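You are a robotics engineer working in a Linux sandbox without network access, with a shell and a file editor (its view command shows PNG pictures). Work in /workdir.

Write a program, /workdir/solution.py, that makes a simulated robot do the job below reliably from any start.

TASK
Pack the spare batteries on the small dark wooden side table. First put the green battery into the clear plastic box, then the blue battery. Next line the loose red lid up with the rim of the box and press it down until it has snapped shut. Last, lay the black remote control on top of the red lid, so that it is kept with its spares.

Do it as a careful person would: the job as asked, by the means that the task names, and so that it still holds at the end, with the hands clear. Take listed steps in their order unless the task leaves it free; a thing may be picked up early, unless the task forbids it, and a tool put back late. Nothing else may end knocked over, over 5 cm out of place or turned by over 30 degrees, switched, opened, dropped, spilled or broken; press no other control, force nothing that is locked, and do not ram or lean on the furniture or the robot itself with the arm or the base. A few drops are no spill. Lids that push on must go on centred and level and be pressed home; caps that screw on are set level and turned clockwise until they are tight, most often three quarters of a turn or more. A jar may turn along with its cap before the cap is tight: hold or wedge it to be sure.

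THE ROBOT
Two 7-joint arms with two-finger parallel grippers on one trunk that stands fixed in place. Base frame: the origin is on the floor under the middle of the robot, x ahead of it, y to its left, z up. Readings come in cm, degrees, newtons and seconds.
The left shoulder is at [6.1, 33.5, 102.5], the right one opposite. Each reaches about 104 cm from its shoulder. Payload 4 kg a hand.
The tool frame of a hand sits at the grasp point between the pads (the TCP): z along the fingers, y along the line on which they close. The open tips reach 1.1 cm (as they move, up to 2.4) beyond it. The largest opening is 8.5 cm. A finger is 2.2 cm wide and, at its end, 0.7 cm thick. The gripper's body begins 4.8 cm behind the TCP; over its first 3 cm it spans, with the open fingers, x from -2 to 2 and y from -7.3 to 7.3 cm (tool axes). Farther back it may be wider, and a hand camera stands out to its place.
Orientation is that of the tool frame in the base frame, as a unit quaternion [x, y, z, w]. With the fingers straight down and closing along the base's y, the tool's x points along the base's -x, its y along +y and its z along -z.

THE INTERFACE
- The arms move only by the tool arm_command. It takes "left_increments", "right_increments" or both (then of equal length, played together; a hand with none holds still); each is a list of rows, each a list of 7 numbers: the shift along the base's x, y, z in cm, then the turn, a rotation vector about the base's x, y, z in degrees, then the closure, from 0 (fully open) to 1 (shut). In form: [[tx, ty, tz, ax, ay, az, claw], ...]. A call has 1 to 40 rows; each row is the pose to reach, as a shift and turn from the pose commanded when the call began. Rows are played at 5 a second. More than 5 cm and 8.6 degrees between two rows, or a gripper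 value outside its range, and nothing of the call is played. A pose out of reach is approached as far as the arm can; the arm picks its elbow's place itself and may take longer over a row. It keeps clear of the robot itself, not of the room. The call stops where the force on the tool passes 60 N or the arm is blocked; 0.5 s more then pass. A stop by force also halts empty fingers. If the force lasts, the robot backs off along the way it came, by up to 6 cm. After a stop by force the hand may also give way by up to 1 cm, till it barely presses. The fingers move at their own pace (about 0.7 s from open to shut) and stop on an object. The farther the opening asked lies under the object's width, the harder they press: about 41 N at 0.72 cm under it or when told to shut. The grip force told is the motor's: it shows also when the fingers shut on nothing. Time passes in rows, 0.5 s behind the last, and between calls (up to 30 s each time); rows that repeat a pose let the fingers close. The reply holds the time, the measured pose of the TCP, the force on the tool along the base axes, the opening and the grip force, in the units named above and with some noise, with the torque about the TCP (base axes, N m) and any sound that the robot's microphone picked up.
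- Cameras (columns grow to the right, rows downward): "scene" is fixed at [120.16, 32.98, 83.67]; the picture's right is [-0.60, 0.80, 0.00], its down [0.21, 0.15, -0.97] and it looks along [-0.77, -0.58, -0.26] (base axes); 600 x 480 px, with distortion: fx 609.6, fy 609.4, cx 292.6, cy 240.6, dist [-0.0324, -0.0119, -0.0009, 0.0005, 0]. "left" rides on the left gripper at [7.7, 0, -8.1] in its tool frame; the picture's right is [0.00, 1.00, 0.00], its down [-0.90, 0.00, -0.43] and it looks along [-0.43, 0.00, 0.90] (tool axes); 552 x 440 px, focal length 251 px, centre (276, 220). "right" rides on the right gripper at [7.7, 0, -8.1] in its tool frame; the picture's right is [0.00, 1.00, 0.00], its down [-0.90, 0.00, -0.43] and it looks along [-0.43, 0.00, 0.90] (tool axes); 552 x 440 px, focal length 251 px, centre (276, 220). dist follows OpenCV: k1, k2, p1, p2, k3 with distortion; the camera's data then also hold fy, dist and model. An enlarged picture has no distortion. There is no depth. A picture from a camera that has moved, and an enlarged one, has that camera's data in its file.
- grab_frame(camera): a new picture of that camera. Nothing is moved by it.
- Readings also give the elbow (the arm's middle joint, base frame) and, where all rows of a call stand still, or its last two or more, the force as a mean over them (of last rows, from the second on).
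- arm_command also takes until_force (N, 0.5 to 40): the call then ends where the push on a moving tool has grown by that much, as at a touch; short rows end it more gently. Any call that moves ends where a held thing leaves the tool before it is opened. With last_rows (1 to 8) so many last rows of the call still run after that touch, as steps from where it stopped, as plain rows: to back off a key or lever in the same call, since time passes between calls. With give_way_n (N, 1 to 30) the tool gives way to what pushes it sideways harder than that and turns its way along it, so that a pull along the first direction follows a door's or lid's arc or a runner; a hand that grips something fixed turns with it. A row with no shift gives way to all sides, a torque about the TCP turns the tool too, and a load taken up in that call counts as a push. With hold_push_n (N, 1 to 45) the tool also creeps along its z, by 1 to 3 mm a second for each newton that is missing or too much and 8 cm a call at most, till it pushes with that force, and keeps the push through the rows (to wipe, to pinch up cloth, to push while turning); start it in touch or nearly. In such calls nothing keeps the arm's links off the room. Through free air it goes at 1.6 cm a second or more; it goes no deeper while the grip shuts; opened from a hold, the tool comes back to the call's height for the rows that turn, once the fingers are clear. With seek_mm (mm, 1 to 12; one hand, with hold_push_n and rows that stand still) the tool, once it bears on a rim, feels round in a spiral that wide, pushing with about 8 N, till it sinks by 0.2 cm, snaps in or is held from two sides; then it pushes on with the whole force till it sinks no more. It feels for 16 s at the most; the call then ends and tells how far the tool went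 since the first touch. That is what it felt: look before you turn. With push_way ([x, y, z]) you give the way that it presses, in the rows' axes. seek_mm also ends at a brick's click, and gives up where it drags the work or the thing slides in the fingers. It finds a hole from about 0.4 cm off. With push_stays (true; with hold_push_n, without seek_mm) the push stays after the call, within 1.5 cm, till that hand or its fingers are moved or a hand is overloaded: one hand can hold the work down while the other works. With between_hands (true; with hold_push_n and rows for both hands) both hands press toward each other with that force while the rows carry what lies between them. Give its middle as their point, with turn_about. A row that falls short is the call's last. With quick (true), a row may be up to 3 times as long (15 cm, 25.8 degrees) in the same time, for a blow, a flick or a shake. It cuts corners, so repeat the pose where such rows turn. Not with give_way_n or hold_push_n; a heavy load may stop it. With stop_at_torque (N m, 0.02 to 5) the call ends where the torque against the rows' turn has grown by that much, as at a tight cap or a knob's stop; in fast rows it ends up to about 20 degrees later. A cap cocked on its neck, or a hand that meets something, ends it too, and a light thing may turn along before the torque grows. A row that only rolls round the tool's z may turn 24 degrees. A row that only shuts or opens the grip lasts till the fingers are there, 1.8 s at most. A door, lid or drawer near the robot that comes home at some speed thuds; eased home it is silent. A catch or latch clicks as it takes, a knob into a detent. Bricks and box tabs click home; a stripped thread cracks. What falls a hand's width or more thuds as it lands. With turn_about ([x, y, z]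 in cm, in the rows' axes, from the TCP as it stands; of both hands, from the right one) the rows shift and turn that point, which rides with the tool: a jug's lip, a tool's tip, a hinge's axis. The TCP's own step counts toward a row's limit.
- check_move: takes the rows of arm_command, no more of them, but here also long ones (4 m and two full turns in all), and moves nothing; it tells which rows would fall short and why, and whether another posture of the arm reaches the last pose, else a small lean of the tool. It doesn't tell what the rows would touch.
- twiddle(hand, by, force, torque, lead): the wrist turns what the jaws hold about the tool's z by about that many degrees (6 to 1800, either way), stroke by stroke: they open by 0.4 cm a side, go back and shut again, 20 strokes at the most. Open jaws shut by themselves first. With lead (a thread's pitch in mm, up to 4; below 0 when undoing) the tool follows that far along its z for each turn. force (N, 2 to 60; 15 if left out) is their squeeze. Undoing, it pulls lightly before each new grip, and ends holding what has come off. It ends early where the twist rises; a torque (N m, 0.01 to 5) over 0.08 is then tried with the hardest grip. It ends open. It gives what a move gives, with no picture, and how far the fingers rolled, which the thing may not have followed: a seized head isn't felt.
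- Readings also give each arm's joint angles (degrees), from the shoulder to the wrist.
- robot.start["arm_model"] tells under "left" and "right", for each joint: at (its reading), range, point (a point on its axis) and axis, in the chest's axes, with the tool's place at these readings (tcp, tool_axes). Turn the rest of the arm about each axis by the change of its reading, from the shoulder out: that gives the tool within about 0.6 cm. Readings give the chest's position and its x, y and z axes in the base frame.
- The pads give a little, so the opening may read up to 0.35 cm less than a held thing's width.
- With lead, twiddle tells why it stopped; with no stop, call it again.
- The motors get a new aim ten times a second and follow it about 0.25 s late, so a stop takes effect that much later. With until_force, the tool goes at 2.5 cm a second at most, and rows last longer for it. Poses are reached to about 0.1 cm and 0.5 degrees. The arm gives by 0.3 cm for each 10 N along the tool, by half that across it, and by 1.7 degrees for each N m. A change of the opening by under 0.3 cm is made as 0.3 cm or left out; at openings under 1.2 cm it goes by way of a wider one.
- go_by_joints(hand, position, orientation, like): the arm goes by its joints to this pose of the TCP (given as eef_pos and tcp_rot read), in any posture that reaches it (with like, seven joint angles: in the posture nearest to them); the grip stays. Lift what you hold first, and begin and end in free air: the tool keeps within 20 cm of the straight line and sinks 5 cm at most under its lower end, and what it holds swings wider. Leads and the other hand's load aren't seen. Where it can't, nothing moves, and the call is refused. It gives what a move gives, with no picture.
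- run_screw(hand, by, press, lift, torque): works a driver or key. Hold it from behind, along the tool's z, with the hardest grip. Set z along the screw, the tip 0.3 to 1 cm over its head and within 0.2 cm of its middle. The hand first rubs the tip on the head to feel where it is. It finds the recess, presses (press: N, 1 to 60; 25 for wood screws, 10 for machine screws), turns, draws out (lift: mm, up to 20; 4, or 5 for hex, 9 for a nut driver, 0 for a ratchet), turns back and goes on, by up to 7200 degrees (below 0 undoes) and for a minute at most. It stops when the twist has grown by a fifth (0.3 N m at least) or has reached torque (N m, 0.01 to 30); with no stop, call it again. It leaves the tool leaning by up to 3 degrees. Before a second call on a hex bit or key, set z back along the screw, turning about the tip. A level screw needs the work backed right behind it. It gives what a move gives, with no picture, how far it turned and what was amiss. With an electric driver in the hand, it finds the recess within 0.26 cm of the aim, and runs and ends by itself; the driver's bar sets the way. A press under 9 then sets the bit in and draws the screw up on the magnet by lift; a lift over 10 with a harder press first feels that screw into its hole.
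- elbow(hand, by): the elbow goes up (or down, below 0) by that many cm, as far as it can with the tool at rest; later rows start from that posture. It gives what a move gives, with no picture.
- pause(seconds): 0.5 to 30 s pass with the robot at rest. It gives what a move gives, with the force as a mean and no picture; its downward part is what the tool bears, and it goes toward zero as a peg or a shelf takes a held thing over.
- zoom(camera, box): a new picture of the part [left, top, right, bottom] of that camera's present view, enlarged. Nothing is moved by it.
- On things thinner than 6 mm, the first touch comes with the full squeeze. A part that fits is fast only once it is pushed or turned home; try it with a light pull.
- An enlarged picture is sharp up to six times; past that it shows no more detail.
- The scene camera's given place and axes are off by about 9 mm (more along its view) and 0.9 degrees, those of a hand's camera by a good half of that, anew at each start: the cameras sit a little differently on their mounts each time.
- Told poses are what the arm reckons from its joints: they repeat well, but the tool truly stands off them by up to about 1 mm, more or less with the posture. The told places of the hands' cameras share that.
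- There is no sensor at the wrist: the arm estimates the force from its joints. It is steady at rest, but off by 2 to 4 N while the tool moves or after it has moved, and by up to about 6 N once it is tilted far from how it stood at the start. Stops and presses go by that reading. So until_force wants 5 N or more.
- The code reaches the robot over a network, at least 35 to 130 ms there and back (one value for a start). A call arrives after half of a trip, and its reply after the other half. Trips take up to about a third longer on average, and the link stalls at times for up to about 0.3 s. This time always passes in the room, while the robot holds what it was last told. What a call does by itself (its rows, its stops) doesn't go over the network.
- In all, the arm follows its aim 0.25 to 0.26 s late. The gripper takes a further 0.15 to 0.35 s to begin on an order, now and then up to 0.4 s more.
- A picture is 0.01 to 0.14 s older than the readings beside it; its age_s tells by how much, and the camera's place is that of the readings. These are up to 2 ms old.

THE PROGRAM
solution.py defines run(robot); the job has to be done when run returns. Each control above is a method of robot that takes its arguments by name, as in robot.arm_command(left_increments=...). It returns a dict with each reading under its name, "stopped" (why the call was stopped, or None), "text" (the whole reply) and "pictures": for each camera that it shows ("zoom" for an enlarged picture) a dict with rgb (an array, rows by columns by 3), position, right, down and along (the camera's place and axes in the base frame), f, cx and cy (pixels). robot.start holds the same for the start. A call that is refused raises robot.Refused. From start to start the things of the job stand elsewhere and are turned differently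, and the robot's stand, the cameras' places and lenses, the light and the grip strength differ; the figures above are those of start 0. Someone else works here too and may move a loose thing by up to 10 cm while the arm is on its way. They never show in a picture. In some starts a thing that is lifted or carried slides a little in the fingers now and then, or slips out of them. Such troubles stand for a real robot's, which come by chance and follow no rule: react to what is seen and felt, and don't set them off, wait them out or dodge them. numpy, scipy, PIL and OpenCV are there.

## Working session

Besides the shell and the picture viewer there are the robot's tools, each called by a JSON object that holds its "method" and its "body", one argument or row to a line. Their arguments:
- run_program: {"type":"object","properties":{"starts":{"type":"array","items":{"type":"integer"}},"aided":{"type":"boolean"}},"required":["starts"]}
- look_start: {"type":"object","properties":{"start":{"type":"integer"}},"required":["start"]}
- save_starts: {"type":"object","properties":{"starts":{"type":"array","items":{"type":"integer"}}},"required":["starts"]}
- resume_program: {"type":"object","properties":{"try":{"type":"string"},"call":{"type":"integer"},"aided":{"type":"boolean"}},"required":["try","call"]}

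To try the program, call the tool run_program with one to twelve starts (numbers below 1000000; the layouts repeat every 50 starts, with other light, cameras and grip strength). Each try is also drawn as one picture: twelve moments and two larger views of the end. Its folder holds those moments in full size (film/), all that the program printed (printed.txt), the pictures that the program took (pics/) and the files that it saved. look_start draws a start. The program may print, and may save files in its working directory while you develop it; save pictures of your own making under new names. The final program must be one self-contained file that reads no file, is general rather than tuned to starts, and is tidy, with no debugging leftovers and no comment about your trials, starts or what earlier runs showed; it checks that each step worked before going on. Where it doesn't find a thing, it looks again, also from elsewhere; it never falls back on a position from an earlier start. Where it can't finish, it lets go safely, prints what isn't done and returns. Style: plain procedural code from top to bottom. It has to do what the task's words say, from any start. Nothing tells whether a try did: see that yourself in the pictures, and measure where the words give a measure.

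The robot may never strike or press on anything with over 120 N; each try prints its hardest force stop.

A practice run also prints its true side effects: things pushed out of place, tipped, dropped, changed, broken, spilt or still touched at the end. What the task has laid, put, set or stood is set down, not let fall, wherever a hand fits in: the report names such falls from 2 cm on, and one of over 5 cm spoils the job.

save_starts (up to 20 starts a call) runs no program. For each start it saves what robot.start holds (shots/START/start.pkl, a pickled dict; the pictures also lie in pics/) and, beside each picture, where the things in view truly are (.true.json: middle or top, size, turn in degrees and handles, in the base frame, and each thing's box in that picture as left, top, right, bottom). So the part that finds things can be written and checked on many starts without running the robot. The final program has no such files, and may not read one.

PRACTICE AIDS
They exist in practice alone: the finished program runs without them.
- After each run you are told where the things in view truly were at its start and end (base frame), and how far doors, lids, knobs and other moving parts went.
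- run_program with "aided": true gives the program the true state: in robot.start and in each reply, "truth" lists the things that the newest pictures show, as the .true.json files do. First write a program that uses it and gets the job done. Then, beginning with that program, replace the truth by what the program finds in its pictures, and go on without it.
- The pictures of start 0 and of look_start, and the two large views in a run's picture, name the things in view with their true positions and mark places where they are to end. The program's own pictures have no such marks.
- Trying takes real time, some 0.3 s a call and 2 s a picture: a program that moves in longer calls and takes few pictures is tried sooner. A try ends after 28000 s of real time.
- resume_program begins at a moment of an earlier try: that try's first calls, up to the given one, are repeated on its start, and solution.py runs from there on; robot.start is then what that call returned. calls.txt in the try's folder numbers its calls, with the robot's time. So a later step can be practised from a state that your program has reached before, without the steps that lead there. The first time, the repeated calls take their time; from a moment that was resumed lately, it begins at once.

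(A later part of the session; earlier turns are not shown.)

View /workdir/pics/m_scene.png

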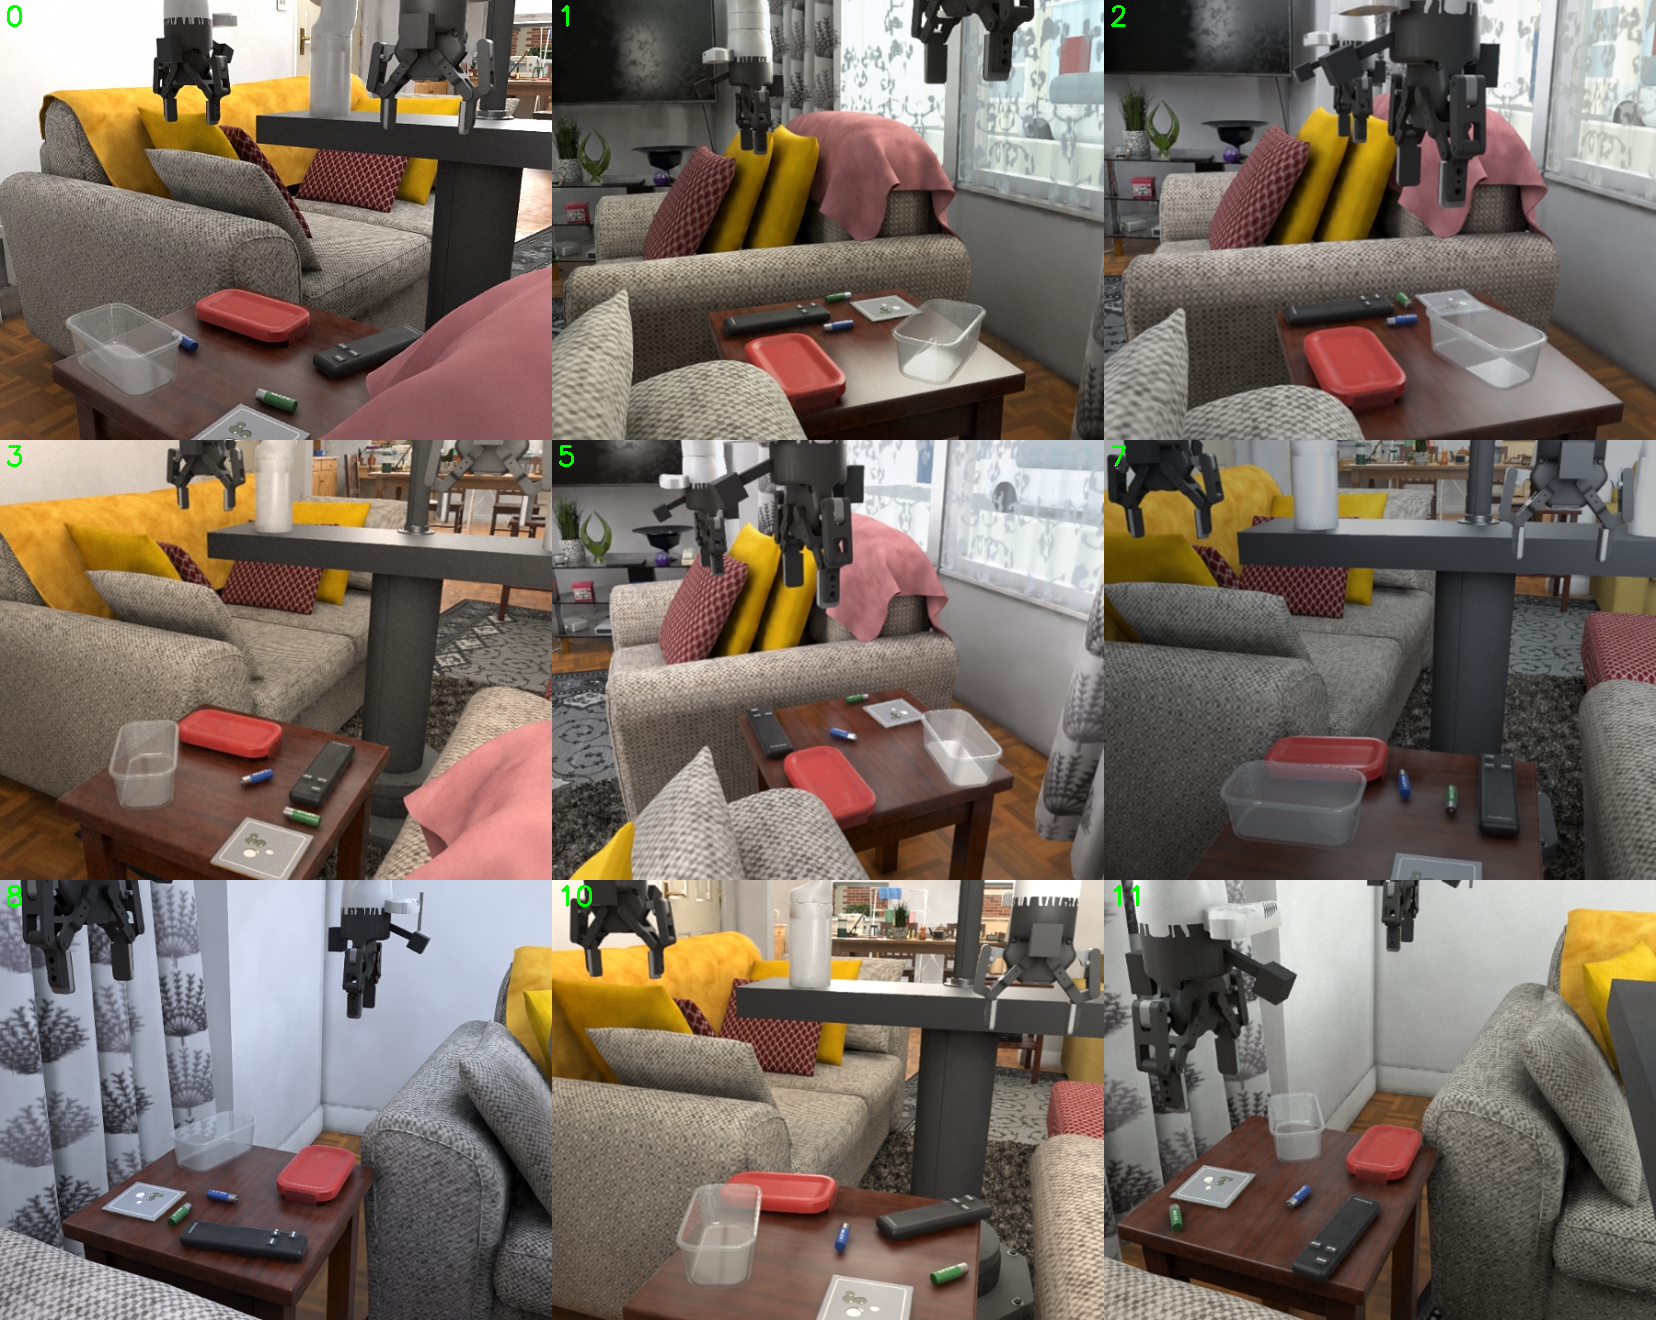

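View /workdir/pics/m_right.png

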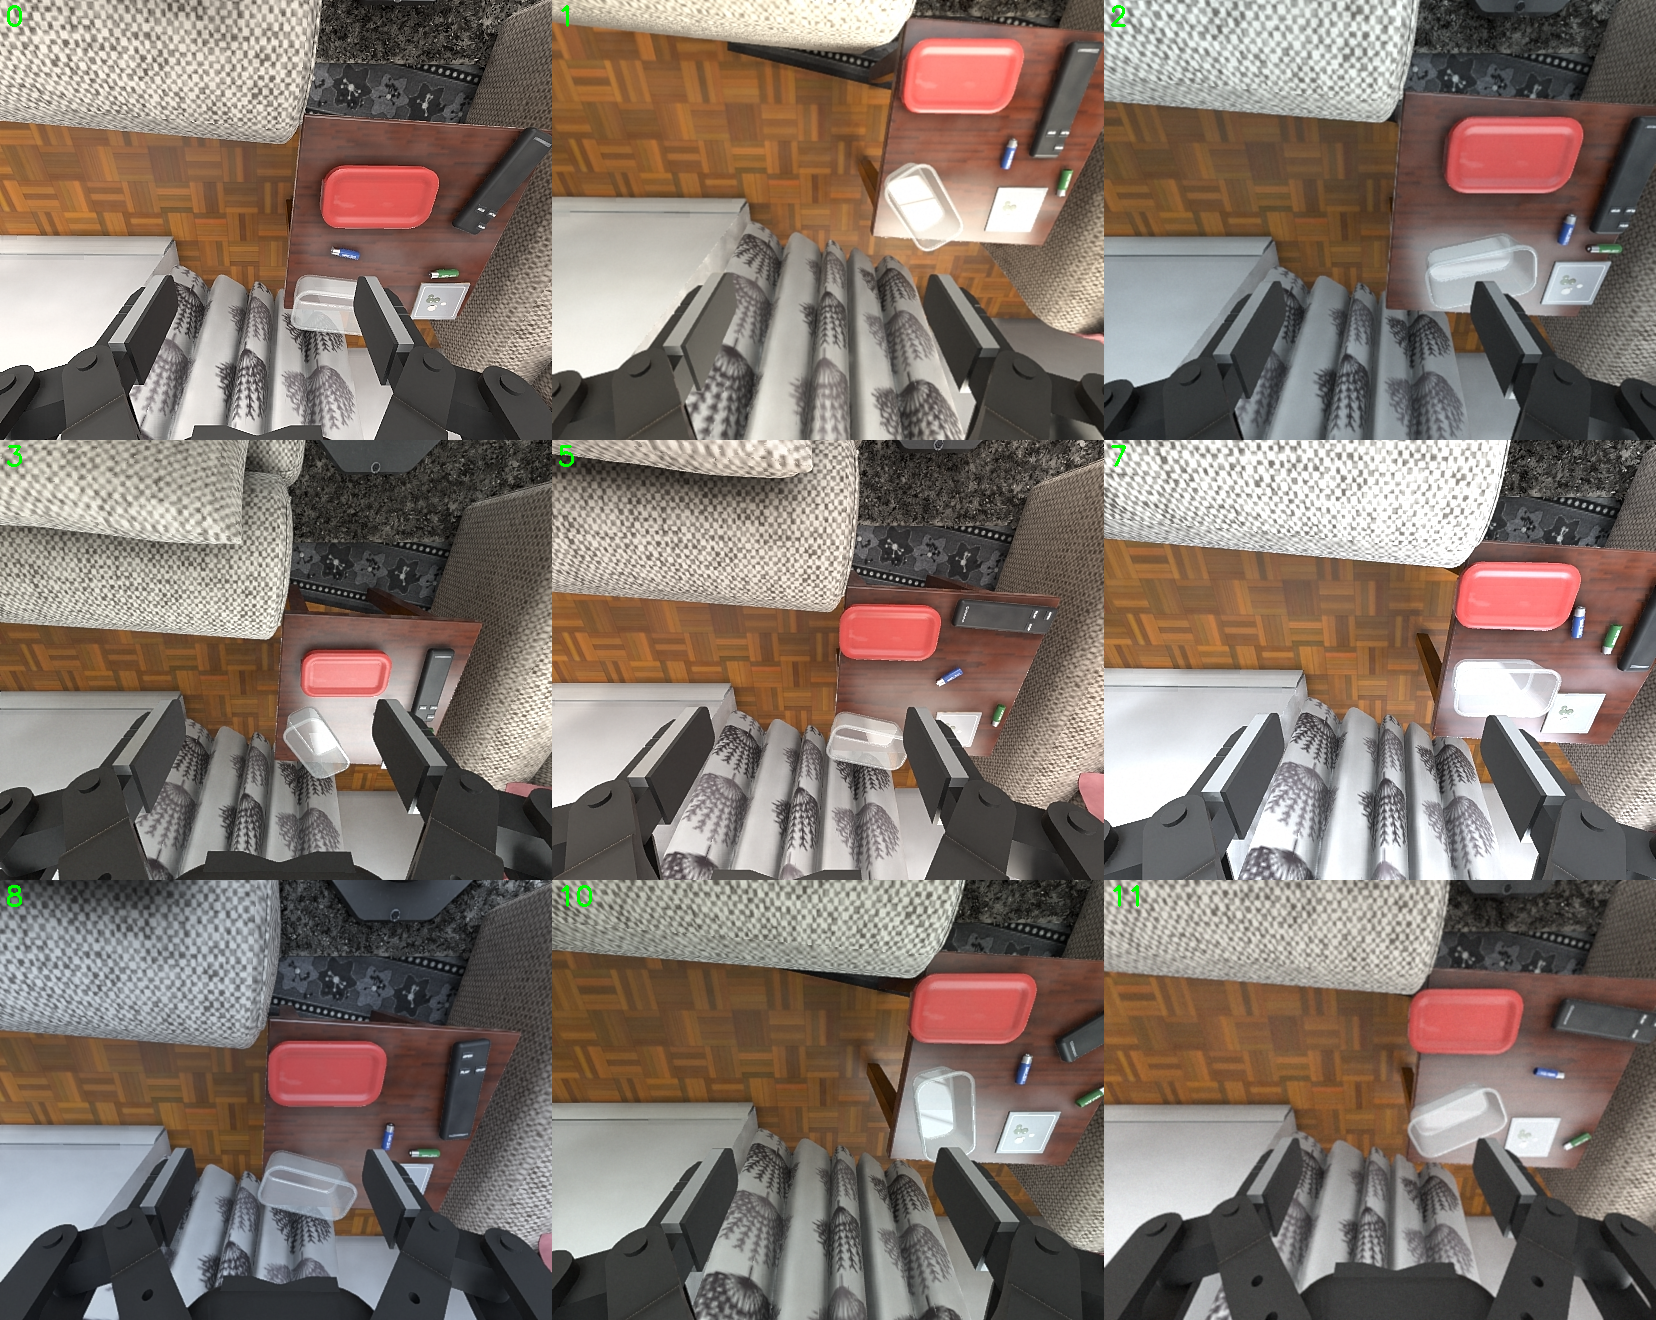

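```bash
cd /workdir; cat > cams.py <<'E'
import pickle,numpy as np
from scipy.spatial.transform import Rotation as R
for s in range(30):
    d=pickle.load(open(f'shots/{s}/start.pkl','rb'))
    o=[]
    for h in ['left','right']:
        p=d['pictures'][h]; Rt=R.from_quat(d[h+'_tcp_rot']).as_matrix()
        o.append((np.round(Rt.T@(p['position']-d[h+'_eef_pos']),1),np.round(Rt.T@p['along'],2),np.round(Rt.T@p['right'],2),p['f'],p['rgb'].shape[:2],p.get('dist')))
    print(s,o[0],o[1][0],o[1][3],d['pictures']['scene']['f'],d['pictures']['scene']['rgb'].shape)
E
python3 cams.py
cat > solution.py <<'E'
import numpy as np, cv2
def run(robot):
    T=robot.start['truth']
    print(T)
    sc=robot.start['pictures']['scene']
    th=T['scene'] if isinstance(T,dict) else T
    for t in th:
        print(t)
    for box in ([200,290,350,400],[50,310,220,450],[330,330,480,430]):
        r=robot.zoom(camera='scene',box=box)
        print(r['text'])
        print({k:v for k,v in r['pictures']['zoom'].items() if k!='rgb'}, r['pictures']['zoom']['rgb'].shape)
    r=robot.arm_command(right_increments=[[0,2*i,-1*i,0,0,0,0] for i in range(1,4)])
    print(r['text']); print(r.keys()); print(r['pictures'].keys())
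E
```

```text
0 (array([ 7.7, -0.1, -8.1]), array([-0.43, -0.  ,  0.9 ]), array([-0.,  1., -0.]), 251.1, (440, 552), None) [ 7.7 -0.1 -8.2] 251.1 609.6 (480, 600, 3)
1 (array([ 7.7, -0.1, -8.1]), array([-0.43, -0.  ,  0.9 ]), array([-0.,  1.,  0.]), 251.1, (440, 552), None) [ 7.8 -0.1 -8.3] 251.1 611.8 (480, 600, 3)
2 (array([ 7.7, -0.1, -8.1]), array([-0.43,  0.  ,  0.9 ]), array([-0.,  1., -0.]), 251.1, (440, 552), None) [ 7.8 -0.1 -8.3] 251.1 628.8 (480, 600, 3)
3 (array([ 7.8, -0.1, -8.1]), array([-0.43,  0.  ,  0.9 ]), array([0., 1., 0.]), 251.1, (440, 552), None) [ 7.7 -0.1 -8.2] 251.1 607.1 (480, 600, 3)
4 (array([ 7.7, -0.1, -8.1]), array([-0.43,  0.  ,  0.9 ]), array([ 0.,  1., -0.]), 251.1, (440, 552), None) [ 7.8 -0.1 -8.2] 251.1 614.7 (480, 600, 3)
5 (array([ 7.7, -0.1, -8.1]), array([-0.43,  0.  ,  0.9 ]), array([-0.,  1., -0.]), 251.1, (440, 552), None) [ 7.7 -0.1 -8.3] 251.1 566.2 (480, 600, 3)
6 (array([ 7.7, -0.1, -8.1]), array([-0.43, -0.  ,  0.9 ]), array([-0.,  1.,  0.]), 251.1, (440, 552), None) [ 7.8 -0.1 -8.3] 251.1 572.1 (480, 600, 3)
7 (array([ 7.7, -0.1, -8.1]), array([-0.43, -0.  ,  0.9 ]), array([-0.,  1.,  0.]), 251.1, (440, 552), None) [ 7.7 -0.1 -8.3] 251.1 628.8 (480, 600, 3)
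8 (array([ 7.7, -0.1, -8.1]), array([-0.43,  0.  ,  0.9 ]), array([ 0.,  1., -0.]), 251.1, (440, 552), None) [ 7.8 -0.1 -8.3] 251.1 628.8 (480, 600, 3)
9 (array([ 7.7, -0.1, -8.1]), array([-0.43, -0.  ,  0.9 ]), array([-0.,  1.,  0.]), 251.1, (440, 552), None) [ 7.7 -0.1 -8.3] 251.1 564.1 (480, 600, 3)
10 (array([ 7.7, -0.1, -8.1]), array([-0.43, -0.  ,  0.9 ]), array([-0.,  1.,  0.]), 251.1, (440, 552), None) [ 7.8 -0.1 -8.3] 251.1 617.6 (480, 600, 3)
11 (array([ 7.7, -0. , -8.1]), array([-0.43, -0.  ,  0.9 ]), array([0., 1., 0.]), 251.1, (440, 552), None) [ 7.8 -0.1 -8.3] 251.1 624.4 (480, 600, 3)
12 (array([ 7.7, -0.1, -8.1]), array([-0.43,  0.  ,  0.9 ]), array([ 0.,  1., -0.]), 251.1, (440, 552), None) [ 7.8 -0.1 -8.2] 251.1 571.9 (480, 600, 3)
13 (array([ 7.7, -0. , -8.1]), array([-0.43, -0.  ,  0.9 ]), array([-0.,  1.,  0.]), 251.1, (440, 552), None) [ 7.8 -0.1 -8.2] 251.1 572.1 (480, 600, 3)
14 (array([ 7.7, -0.1, -8.1]), array([-0.43,  0.  ,  0.9 ]), array([0., 1., 0.]), 251.1, (440, 552), None) [ 7.8 -0.1 -8.3] 251.1 628.8 (480, 600, 3)
15 (array([ 7.8, -0.1, -8.1]), array([-0.43, -0.  ,  0.9 ]), array([-0.,  1.,  0.]), 251.1, (440, 552), None) [ 7.8 -0.1 -8.3] 251.1 535.8 (480, 600, 3)
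16 (array([ 7.7, -0.1, -8.1]), array([-0.43, -0.  ,  0.9 ]), array([0., 1., 0.]), 251.1, (440, 552), None) [ 7.7 -0.1 -8.3] 251.1 595.7 (480, 600, 3)
17 (array([ 7.7, -0.1, -8.1]), array([-0.43,  0.  ,  0.9 ]), array([ 0.,  1., -0.]), 251.1, (440, 552), None) [ 7.7 -0.1 -8.3] 251.1 628.8 (480, 600, 3)
18 (array([ 7.7, -0.1, -8.1]), array([-0.43, -0.  ,  0.9 ]), array([-0.,  1., -0.]), 251.1, (440, 552), None) [ 7.7 -0.1 -8.3] 251.1 628.8 (480, 600, 3)
19 (array([ 7.7, -0.1, -8.1]), array([-0.43,  0.  ,  0.9 ]), array([ 0.,  1., -0.]), 251.1, (440, 552), None) [ 7.7 -0.1 -8.3] 251.1 596.4 (480, 600, 3)
20 (array([ 7.7, -0.1, -8.1]), array([-0.43, -0.  ,  0.9 ]), array([-0.,  1.,  0.]), 251.1, (440, 552), None) [ 7.7 -0.1 -8.3] 251.1 628.8 (480, 600, 3)
21 (array([ 7.7, -0.1, -8.1]), array([-0.43,  0.  ,  0.9 ]), array([ 0.,  1., -0.]), 251.1, (440, 552), None) [ 7.8 -0.1 -8.3] 251.1 599.7 (480, 600, 3)
22 (array([ 7.7, -0. , -8.1]), array([-0.43,  0.  ,  0.9 ]), array([-0.,  1., -0.]), 251.1, (440, 552), None) [ 7.8 -0.1 -8.2] 251.1 609.8 (480, 600, 3)
23 (array([ 7.7, -0.1, -8.1]), array([-0.43,  0.  ,  0.9 ]), array([ 0.,  1., -0.]), 251.1, (440, 552), None) [ 7.8 -0.1 -8.3] 251.1 628.8 (480, 600, 3)
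24 (array([ 7.7, -0.1, -8.1]), array([-0.43, -0.  ,  0.9 ]), array([0., 1., 0.]), 251.1, (440, 552), None) [ 7.8 -0.1 -8.2] 251.1 554.8 (480, 600, 3)
25 (array([ 7.7, -0.1, -8.1]), array([-0.43, -0.  ,  0.9 ]), array([-0.,  1.,  0.]), 251.1, (440, 552), None) [ 7.8 -0.1 -8.3] 251.1 615.2 (480, 600, 3)
26 (array([ 7.7, -0.1, -8.1]), array([-0.43, -0.  ,  0.9 ]), array([-0.,  1.,  0.]), 251.1, (440, 552), None) [ 7.7 -0.1 -8.2] 251.1 628.8 (480, 600, 3)
27 (array([ 7.7, -0.1, -8.1]), array([-0.43, -0.  ,  0.9 ]), array([0., 1., 0.]), 251.1, (440, 552), None) [ 7.8 -0.1 -8.2] 251.1 628.8 (480, 600, 3)
28 (array([ 7.7, -0.1, -8.1]), array([-0.43,  0.  ,  0.9 ]), array([ 0.,  1., -0.]), 251.1, (440, 552), None) [ 7.8 -0.1 -8.3] 251.1 603.0 (480, 600, 3)
29 (array([ 7.7, -0. , -8.1]), array([-0.43, -0.  ,  0.9 ]), array([-0.,  1.,  0.]), 251.1, (440, 552), None) [ 7.8 -0.1 -8.3] 251.1 628.8 (480, 600, 3)
```

{"method": "run_program", "body": {
  "starts": [0],
  "aided": true
}}

```text
start 0: the program ran to its end; ended at 1 s after 4 calls; force stops 0; side effects: none; picture: runs/003_start0/film.png
truly, at the start (base frame, cm): rechargeable battery middle [73.6, 0.4, 47.7], turned 5.0 degrees; food box middle [78.6, -19.6, 50.0], turned 82.0 degrees; rechargeable battery middle [69.2, -18.4, 47.7], turned -13.0 degrees; disc player remote middle [56.5, 4.0, 47.9], turned -111.0 degrees; lid middle [58.4, -15.0, 48.8], turned -90.0 degrees; disc player remote play button middle [60.8, 3.5, 49.0], slid to -0.0 (shut 0.0, open 0.2); disc player remote stop button middle [60.0, 1.4, 49.0], slid to -0.0 (shut 0.0, open 0.2); disc player remote eject button middle [63.1, 2.6, 49.0], slid to -0.0 (shut 0.0, open 0.2); coaster middle [80.9, 2.0, 47.2], turned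 -90.0 degrees; grey cushion middle [22.1, -48.0, 52.3]
truly, at the end (base frame, cm): rechargeable battery middle [73.6, 0.4, 47.7], turned 5.0 degrees; food box middle [78.6, -19.6, 50.0], turned 82.0 degrees; rechargeable battery middle [69.2, -18.4, 47.7], turned -13.0 degrees; disc player remote middle [56.5, 4.0, 47.9], turned -111.0 degrees; lid middle [58.4, -15.0, 48.8], turned -90.0 degrees; disc player remote play button middle [60.8, 3.5, 49.0], slid to -0.0 (shut 0.0, open 0.2); disc player remote stop button middle [60.0, 1.4, 49.0], slid to -0.0 (shut 0.0, open 0.2); disc player remote eject button middle [63.1, 2.6, 49.0], slid to -0.0 (shut 0.0, open 0.2); coaster middle [80.9, 2.0, 47.2], turned -90.0 degrees; grey cushion middle [22.1, -48.0, 52.3]
truly, parts that move: disc player remote play button slides from 0 (shut) to 2 (open) mm: -0 at the start, -0 to -0 on the way, -0 at the end; disc player remote stop button slides from 0 (shut) to 2 (open) mm: -0 at the start, -0 to -0 on the way, -0 at the end; disc player remote eject button slides from 0 (shut) to 2 (open) mm: -0 at the start, -0 to -0 on the way, -0 at the end
2.6, 49.0], 'handles': [[63.1, 2.6, 49.1]], 'moves': 'slides', 'axis': [0.0, 0.0, -1.0], 'now': -0.0, 'shut_open': [0.0, 0.2]}
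{'name': 'coaster', 'centre': [80.9, 2.0, 47.2], 'size': [9.5, 9.5, 0.5], 'yaw': -90.0, 'tilt': 0, 'foot_top_z': [47.0, 47.5]}
{'name': 'grey cushion', 'centre': [22.1, -48.0, 52.3], 'corners': [[34.5, -32.4, 66.0], [12.9, -30.4, 38.6], [10.0, -64.4, 39.1], [31.1, -66.8, 65.6]], 'top_z': 66.2}
3.99 times; it has an f, cx and cy of its own
{'position': array([120.16,  32.98,  83.67]), 'right': array([-0.5987,  0.8009,  0.    ]), 'down': array([ 0.2073,  0.155 , -0.9659]), 'along': array([-0.7736, -0.5783, -0.2588]), 'f': 2430.2, 'cx': 370.5, 'cy': -178.4, 'age_s': 0.066} (479, 600, 3)
3.36 times; it has an f, cx and cy of its own
{'position': array([120.16,  32.98,  83.67]), 'right': array([-0.5987,  0.8009,  0.    ]), 'down': array([ 0.2073,  0.155 , -0.9659]), 'along': array([-0.7736, -0.5783, -0.2588]), 'f': 2048.8, 'cx': 834.5, 'cy': -233.8, 'age_s': 0.089} (479, 600, 3)
3.97 times; it has an f, cx and cy of its own
{'position': array([120.16,  32.98,  83.67]), 'right': array([-0.5987,  0.8009,  0.    ]), 'down': array([ 0.2073,  0.155 , -0.9659]), 'along': array([-0.7736, -0.5783, -0.2588]), 'f': 2419.5, 'cx': -148.7, 'cy': -317.3, 'age_s': 0.046} (479, 600, 3)
time: 1.4
left_eef_pos: [53.73, 8.14, 78.09]
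left_tcp_rot: [0.0, 1.0, 0.0, 0.0]
left_contact_force: [0.1, 0.1, 0.1]
left_moment: [-0.02, 0.01, 0.0]
left_width: 8.53
left_finger_force: 0.1
left_joint angles: [12.8, 51.1, -25.9, 85.4, 26.5, 49.7, 132.4]
left_elbow: [37.91, 26.41, 129.09]
right_eef_pos: [52.75, -25.33, 73.93]
right_tcp_rot: [0.001, 1.0, -0.001, 0.0]
right_contact_force: [-1.0, -0.2, -0.2]
right_moment: [0.04, -0.28, 0.02]
right_width: 8.53
right_finger_force: 0.0
right_joint angles: [-16.2, 55.6, -42.0, 99.9, 50.9, 45.6, 128.5]
right_elbow: [38.89, -43.29, 126.6]
right joints allow a turn about the tool's z of: [360.0, -60.0]
chest position: [0.0, 0.0, 102.5]
chest axes: [[1.0, 0.0, 0.0], [0.0, 1.0, 0.0], [0.0, 0.0, 1.0]]
dict_keys(['stopped', 'text', 'time', 'left_eef_pos', 'left_tcp_rot', 'left_contact_force', 'left_moment', 'left_width', 'left_finger_force', 'left_joint angles', 'left_elbow', 'right_eef_pos', 'right_tcp_rot', 'right_contact_force', 'right_moment', 'right_width', 'right_finger_force', 'right_joint angles', 'right_elbow', "right joints allow a turn about the tool's z of", 'chest position', 'chest axes', 'truth', 'pictures'])
dict_keys([])
```

```bash
cd /workdir; ls -R runs/003_start0; cat runs/003_start0/calls.txt; python3 -c "
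import cv2,glob,numpy as np
f=sorted(glob.glob('runs/003_start0/pics/*zoom*.png'))
cv2.imwrite('pics/z.png',np.hstack([cv2.imread(a) for a in f]))"
```

```text
runs/003_start0:
calls.txt
film
film.png
pics
printed.txt
solution.py

runs/003_start0/film:
00_0s.png
01_0s.png
02_0s.png
03_0s.png
04_0s.png
05_0s.png
06_1s.png
07_1s.png
08_1s.png
09_1s.png
10_1s.png
11_1s.png

runs/003_start0/pics:
000_left.json
000_left.png
000_right.json
000_right.png
000_scene.json
000_scene.png
001_zoom.json
001_zoom.png
002_zoom.json
002_zoom.png
003_zoom.json
003_zoom.png
1 0.1 s zoom
2 0.1 s zoom
3 0.2 s zoom
4 1.4 s arm_command
```

View /workdir/pics/z.png

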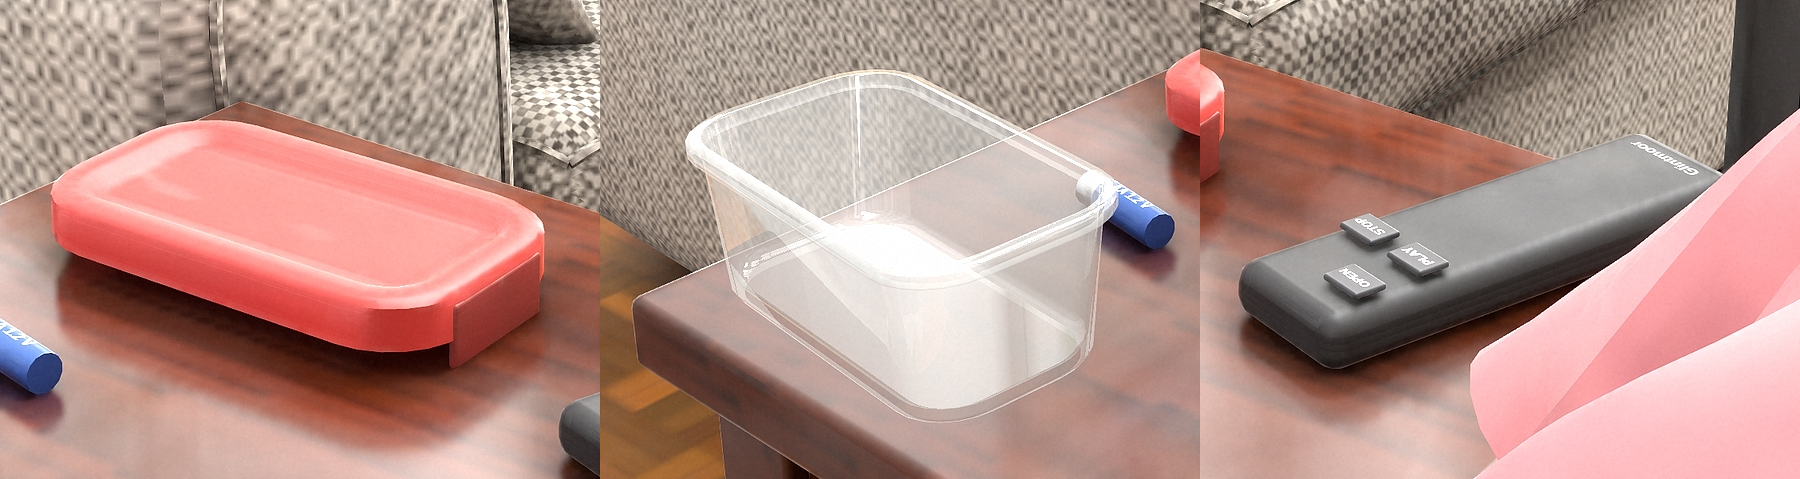

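```bash
cd /workdir; cat > devlib.py <<'E'
import numpy as np, cv2
from scipy.spatial.transform import Rotation as Rot
S={}
def note(r):
    if 'left_eef_pos' in r: S['r']=r
    return r
def pose(h):
    r=S['r']; return np.array(r[h+'_eef_pos'],float),Rot.from_quat(r[h+'_tcp_rot'])
def down(yaw=0,pitch=0,roll=0):
    return Rot.from_euler('z',yaw,degrees=True)*Rot.from_euler('y',pitch,degrees=True)*Rot.from_euler('x',roll,degrees=True)*Rot.from_quat([0,1,0,0])
def rows_to(h,p,R,claw,step=3.0,turn=7.0,n=None):
    p0,R0=pose(h)
    d=np.zeros(3) if p is None else np.array(p,float)-p0
    w=np.zeros(3) if R is None else (R*R0.inv()).as_rotvec(degrees=True)
    if n is None: n=max(1,int(np.ceil(max(np.linalg.norm(d)/step,np.linalg.norm(w)/turn))))
    return [[*map(float,d*i/n),*map(float,w*i/n),float(claw)] for i in range(1,n+1)]
def move(robot,h,p=None,R=None,claw=None,step=3.0,turn=7.0,hold=0,**kw):
    if claw is None: claw=S.get(h+'claw',0)
    S[h+'claw']=claw
    rows=rows_to(h,p,R,claw,step,turn)
    if len(rows)+hold>40: rows=rows_to(h,p,R,claw,n=40-hold)
    rows+= [rows[-1]]*hold
    return note(robot.arm_command(**{h+'_increments':rows},**kw))
def brief(h,tag=''):
    r=S['r']; p,R=pose(h)
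    print(tag,'t',r['time'],p,np.round((R*Rot.from_quat([0,1,0,0]).inv()).as_euler('ZYX',degrees=True),1),'F',r[h+'_contact_force'],'M',r[h+'_moment'],'w',r[h+'_width'],'gf',r[h+'_finger_force'],'stop',r['stopped'], [l for l in r['text'].split('\n') if 'sound' in l or 'hear' in l or 'click' in l])
def tru(r,name):
    return [t for t in r['truth'] if t['name']==name]
E
cat > exp.py <<'E'
def run(robot):
    note(robot.start); h='right'
    move(robot,'left',[45,30,85])
    move(robot,h,[58.4,-15,62],down(0),0); brief(h)
    robot.grab_frame(camera=h)
    robot.zoom(camera=h,box=[130,80,420,310])
    move(robot,h,[65.5,-8,55],down(90),1); brief(h); print(S['r']['text'])
    r=move(robot,h,[65.5,-8,48],step=0.3,until_force=6); brief(h,'table'); print(r['text'])
    move(robot,h,[65.5,-8,53.5])
    for dx,dy in [(0,0),(1.5,0),(2.2,0),(2.6,0),(3.0,0),(3.4,0),(3.9,0),(4.5,0),(0,6.5)]:
        move(robot,h,[58.4+dx,-15+dy,53.0])
        r=move(robot,h,[58.4+dx,-15+dy,50.6],step=0.1,until_force=5); brief(h,f'lid {dx} {dy}')
        print(tru(r,'lid'))
        move(robot,h,[58.4+dx,-15+dy,53.0])
    robot.grab_frame(camera='scene')
E
cat devlib.py exp.py > solution.py
```

```text
(no output)
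```

{"method": "run_program", "body": {
  "starts": [0],
  "aided": true
}}

```text
start 0: the program ran to its end; ended at 63 s after 35 calls; force stops 0; side effects: none; picture: runs/004_start0/film.png
truly, at the start (base frame, cm): rechargeable battery middle [73.6, 0.4, 47.7], turned 5.0 degrees; food box middle [78.6, -19.6, 50.0], turned 82.0 degrees; rechargeable battery middle [69.2, -18.4, 47.7], turned -13.0 degrees; disc player remote middle [56.5, 4.0, 47.9], turned -111.0 degrees; lid middle [58.4, -15.0, 48.8], turned -90.0 degrees; disc player remote play button middle [60.8, 3.5, 49.0], slid to -0.0 (shut 0.0, open 0.2); disc player remote stop button middle [60.0, 1.4, 49.0], slid to -0.0 (shut 0.0, open 0.2); disc player remote eject button middle [63.1, 2.6, 49.0], slid to -0.0 (shut 0.0, open 0.2); coaster middle [80.9, 2.0, 47.2], turned -90.0 degrees; grey cushion middle [22.1, -48.0, 52.3]
truly, at the end (base frame, cm): rechargeable battery middle [73.6, 0.4, 47.7], turned 5.0 degrees; food box middle [78.6, -19.6, 50.0], turned 82.0 degrees; rechargeable battery middle [69.2, -18.4, 47.7], turned -13.0 degrees; disc player remote middle [56.5, 4.0, 47.9], turned -111.0 degrees; lid middle [55.5, -15.5, 48.8], turned -86.0 degrees; disc player remote stop button middle [60.0, 1.4, 49.0], slid to -0.0 (shut 0.0, open 0.2); disc player remote eject button middle [63.1, 2.6, 49.0], slid to -0.0 (shut 0.0, open 0.2); disc player remote play button middle [60.8, 3.5, 49.0], slid to -0.0 (shut 0.0, open 0.2); coaster middle [80.9, 2.0, 47.2], turned -90.0 degrees
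truly, parts that move: disc player remote play button slides from 0 (shut) to 2 (open) mm: -0 at the start, -0 to -0 on the way, -0 at the end; disc player remote stop button slides from 0 (shut) to 2 (open) mm: -0 at the start, -0 to -0 on the way, -0 at the end; disc player remote eject button slides from 0 (shut) to 2 (open) mm: -0 at the start, -0 to -0 on the way, -0 at the end
0.5] M [-0.05, -0.21, 0.06] w 0.0 gf 32.8 stop stopped in row 18 (right hand): the force on the tool changed by as much as was asked; the commanded pose now lies on the row's line, as far along as the tool got []
[{'name': 'lid', 'centre': [58.5, -15.0, 48.8], 'size': [17.0, 9.8, 1.7], 'yaw': -90.0, 'tilt': 0, 'foot_top_z': [48.0, 49.7]}]
lid 2.6 0 t 32.1 [ 60.95 -15.    51.69] [55.  -0.2  0. ] F [-0.1, 0.4, 0.9] M [-0.02, -0.08, 0.07] w 0.0 gf 31.1 stop stopped in row 17 (right hand): the force on the tool changed by as much as was asked; the commanded pose now lies on the row's line, as far along as the tool got []
[{'name': 'lid', 'centre': [58.5, -15.0, 48.8], 'size': [17.0, 9.8, 1.7], 'yaw': -90.0, 'tilt': 0, 'foot_top_z': [48.0, 49.7]}]
lid 3.0 0 t 37.5 [ 61.47 -15.05  51.76] [55.  -0.2  0. ] F [-1.3, 0.0, -0.1] M [-0.01, -0.09, -0.18] w 0.0 gf 32.9 stop stopped in row 17 (right hand): the force on the tool changed by as much as was asked; the commanded pose now lies on the row's line, as far along as the tool got []
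[{'name': 'lid', 'centre': [58.6, -15.0, 49.4], 'size': [17.0, 9.8, 1.7], 'yaw': -91.0, 'tilt': 13, 'foot_top_z': [47.4, 51.3]}]
lid 3.4 0 t 44.2 [ 61.95 -15.2   51.39] [54.6 -0.3 -0.2] F [-0.5, 2.1, 1.7] M [-0.03, -0.12, -0.12] w 0.0 gf 30.6 stop stopped in row 23 (right hand): the force on the tool changed by as much as was asked; the commanded pose now lies on the row's line, as far along as the tool got []
[{'name': 'lid', 'centre': [57.7, -15.3, 49.7], 'size': [17.0, 9.8, 1.7], 'yaw': -88.0, 'tilt': 23, 'foot_top_z': [47.0, 52.3]}]
lid 3.9 0 t 51.4 [ 62.41 -15.15  50.88] [53.9 -0.3 -0.5] F [0.6, 0.5, 0.8] M [-0.11, 0.05, -0.01] w 0.0 gf 32.2 stop None []
[{'name': 'lid', 'centre': [56.5, -15.5, 49.7], 'size': [17.0, 9.8, 1.7], 'yaw': -86.0, 'tilt': 23, 'foot_top_z': [47.0, 52.3]}]
lid 4.5 0 t 56.8 [ 62.95 -15.19  51.67] [53.6 -0.4 -1.1] F [-0.4, 0.8, 0.3] M [0.02, -0.18, -0.06] w 0.0 gf 32.6 stop None []
[{'name': 'lid', 'centre': [55.4, -15.5, 48.8], 'size': [17.0, 9.8, 1.7], 'yaw': -86.0, 'tilt': 0, 'foot_top_z': [48.0, 49.7]}]
lid 0 6.5 t 62.4 [58.43 -8.48 52.07] [53.6 -0.4 -1.1] F [-0.6, 1.4, 0.8] M [-0.14, -0.06, -0.06] w 0.0 gf 32.4 stop stopped in row 14 (right hand): the force on the tool changed by as much as was asked; the commanded pose now lies on the row's line, as far along as the tool got []
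[{'name': 'lid', 'centre': [55.5, -15.5, 48.8], 'size': [17.0, 9.8, 1.7], 'yaw': -86.0, 'tilt': 0, 'foot_top_z': [48.0, 49.7]}]
```

```bash
cd /workdir; cut -c1-330 runs/004_start0/printed.txt | head -70; ls runs/004_start0/pics;  python3 -c "
import cv2,glob,numpy as np
f=sorted(glob.glob('runs/004_start0/pics/00[1-9]*.png'))[:2]
cv2.imwrite('pics/z.png',np.hstack([cv2.resize(cv2.imread(a),(828,660)) for a in f]))"
```

```text
 t 4.5 [ 58.43 -14.96  61.93] [-0.1  0.1 -0.1] F [-0.3, 1.3, -1.9] M [-0.08, 0.03, -0.15] w 8.53 gf 0.0 stop None []
 t 7.4 [ 62.76 -10.83  57.7 ] [55.  -0.1  0.2] F [-0.6, 1.2, -0.3] M [0.03, -0.24, -0.01] w 0.0 gf 32.5 stop None []
time: 7.4
left_eef_pos: [45.04, 30.01, 85.01]
left_tcp_rot: [0.0, 1.0, 0.0, 0.001]
left_contact_force: [-0.5, -0.6, 0.5]
left_moment: [0.16, -0.36, 0.15]
left_width: 8.53
left_finger_force: 0.0
left_joint angles: [-18.8, 31.0, -32.2, 112.4, 23.7, 43.1, 152.7]
left_elbow: [25.99, 40.49, 138.71]
right_eef_pos: [62.76, -10.83, 57.7]
right_tcp_rot: [-0.462, 0.887, 0.002, 0.0]
right_contact_force: [-0.6, 1.2, -0.3]
right_moment: [0.03, -0.24, -0.01]
right_width: 0.0
right_finger_force: 32.5
right_joint angles: [-3.9, 96.9, -72.7, 62.7, 88.1, 71.4, 175.5]
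right_elbow: [47.7, -36.8, 97.99]
right hand out of reach, approached as far as the arm can: row 9 (row 9: joint 7 at its end (1 is at the shoulder); short by 1.0 cm and 7.0 degrees)
right joints allow a turn about the tool's z of: [350.0, 0.0]
chest position: [0.0, 0.0, 102.5]
chest axes: [[1.0, 0.0, 0.0], [0.0, 1.0, 0.0], [0.0, 0.0, 1.0]]
table t 8.6 [ 62.85 -10.66  57.28] [55.  -0.1  0.1] F [0.2, 1.1, -1.4] M [-0.15, -0.01, -0.02] w 0.0 gf 32.3 stop None []
time: 8.6
left_eef_pos: [45.03, 30.02, 85.01]
left_tcp_rot: [0.0, 1.0, 0.0, 0.0]
left_contact_force: [-0.8, -0.4, 0.5]
left_moment: [0.13, -0.39, 0.15]
left_width: 8.53
left_finger_force: 0.1
left_joint angles: [-18.8, 31.0, -32.2, 112.4, 23.7, 43.1, 152.7]
left_elbow: [25.99, 40.49, 138.71]
right_eef_pos: [62.85, -10.66, 57.28]
right_tcp_rot: [-0.462, 0.887, 0.001, 0.0]
right_contact_force: [0.2, 1.1, -1.4]
right_moment: [-0.15, -0.01, -0.02]
right_width: 0.0
right_finger_force: 32.3
right_joint angles: [-3.8, 98.4, -74.8, 62.1, 90.3, 72.6, 175.6]
right_elbow: [47.6, -36.79, 97.03]
right hand out of reach, approached as far as the arm can: row 3 (row 3: joint 7 at its end (1 is at the shoulder); short by 0.3 cm and 0.0 degrees)
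right joints allow a turn about the tool's z of: [350.0, 0.0]
chest position: [0.0, 0.0, 102.5]
chest axes: [[1.0, 0.0, 0.0], [0.0, 1.0, 0.0], [0.0, 0.0, 1.0]]
lid 0 0 t 14.8 [ 58.44 -15.02  51.69] [55.  -0.1  0.1] F [-0.7, 0.7, -0.1] M [-0.14, -0.27, 0.07] w 0.0 gf 30.9 stop stopped in row 18 (right hand): the force on the tool changed by as much as was asked; the commanded pose now lies on the row's line, as far along as the tool got []
[{'name': 'lid', 'centre': [58.4, -15.0, 48.8], 'size': [17.0, 9.8, 1.7], 'yaw': -90.0, 'tilt': 0, 'foot_top_z': [48.0, 49.7]}]
lid 1.5 0 t 20.9 [ 59.97 -15.    51.69] [55.  -0.1  0.1] F [-1.2, -0.3, -0.4] M [-0.03, -0.17, 0.11] w 0.0 gf 30.9 stop stopped in row 19 (right hand): the force on the tool changed by as much as was asked; the commanded pose now lies on the row's line, as far along as the tool got []
[{'name': 'lid', 'centre': [58.5, -15.0, 48.8], 'size': [17.0, 9.8, 1.7], 'yaw': -90.0, 'tilt': 0, 'foot_top_z': [48.0, 49.7]}]
lid 2.2 0 t 26.6 [ 60.69 -14.94  51.68] [55.  -0.3 -0. ] F [-0.7, 0.9, -0.5] M [-0.05, -0.21, 0.06] w 0.0 gf 32.8 stop stopped in row 18 (right hand): the force on the tool changed by as much as was asked; the commanded pose now lies on the row's line, as far along as the tool got []
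[{'name': 'lid', 'centre': [58.5, -15.0, 48.8], 'size': [17.0, 9.8, 1.7], 'yaw': -90.0, 'tilt': 0, 'foot_top_z': [48.0, 49.7]}]
lid 2.6 0 t 32.1 [ 60.95 -15.    51.69] [55.  -0.2  0. ] F [-0.1, 0.4, 0.9] M [-0.02, -0.08, 0.07] w 0.0 gf 31.1 stop stopped in row 17 (right hand): the force on the tool changed by as much as was asked; the commanded pose now lies on the row's line, as far along as the tool got []
[{'name': 'lid', 'centre': [58.5, -15.0, 48.8], 'size': [17.0, 9.8, 1.7], 'yaw': -90.0, 'tilt': 0, 'foot_top_z': [48.0, 49.7]}]
lid 3.0 0 t 37.5 [ 61.47 -15.05  51.76] [55.  -0.2  0. ] F [-1.3, 0.0, -0.1] M [-0.01, -0.09, -0.18] w 0.0 gf 32.9 stop stopped in row 17 (right hand): the force on the tool changed by as much as was asked; the commanded pose now lies on the row's line, as far along as the tool got []
[{'name': 'lid', 'centre': [58.6, -15.0, 49.4], 'size': [17.0, 9.8, 1.7], 'yaw': -91.0, 'tilt': 13, 'foot_top_z': [47.4, 51.3]}]
lid 3.4 0 t 44.2 [ 61.95 -15.2   51.39] [54.6 -0.3 -0.2] F [-0.5, 2.1, 1.7] M [-0.03, -0.12, -0.12] w 0.0 gf 30.6 stop stopped in row 23 (right hand): the force on the tool changed by as much as was asked; the commanded pose now lies on the row's line, as far along as the tool got []
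[{'name': 'lid', 'centre': [57.7, -15.3, 49.7], 'size': [17.0, 9.8, 1.7], 'yaw': -88.0, 'tilt': 23, 'foot_top_z': [47.0, 52.3]}]
lid 3.9 0 t 51.4 [ 62.41 -15.15  50.88] [53.9 -0.3 -0.5] F [0.6, 0.5, 0.8] M [-0.11, 0.05, -0.01] w 0.0 gf 32.2 stop None []
[{'name': 'lid', 'centre': [56.5, -15.5, 49.7], 'size': [17.0, 9.8, 1.7], 'yaw': -86.0, 'tilt': 23, 'foot_top_z': [47.0, 52.3]}]
lid 4.5 0 t 56.8 [ 62.95 -15.19  51.67] [53.6 -0.4 -1.1] F [-0.4, 0.8, 0.3] M [0.02, -0.18, -0.06] w 0.0 gf 32.6 stop None []
[{'name': 'lid', 'centre': [55.4, -15.5, 48.8], 'size': [17.0, 9.8, 1.7], 'yaw': -86.0, 'tilt': 0, 'foot_top_z': [48.0, 49.7]}]
lid 0 6.5 t 62.4 [58.43 -8.48 52.07] [53.6 -0.4 -1.1] F [-0.6, 1.4, 0.8] M [-0.14, -0.06, -0.06] w 0.0 gf 32.4 stop stopped in row 14 (right hand): the force on the tool changed by as much as was asked; the commanded pose now lies on the row's line, as far along as the tool got []
[{'name': 'lid', 'centre': [55.5, -15.5, 48.8], 'size': [17.0, 9.8, 1.7], 'yaw': -86.0, 'tilt': 0, 'foot_top_z': [48.0, 49.7]}]
000_left.json
000_left.png
000_right.json
000_right.png
000_scene.json
000_scene.png
003_right.json
003_right.png
004_zoom.json
004_zoom.png
045_scene.json
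045_scene.png
```

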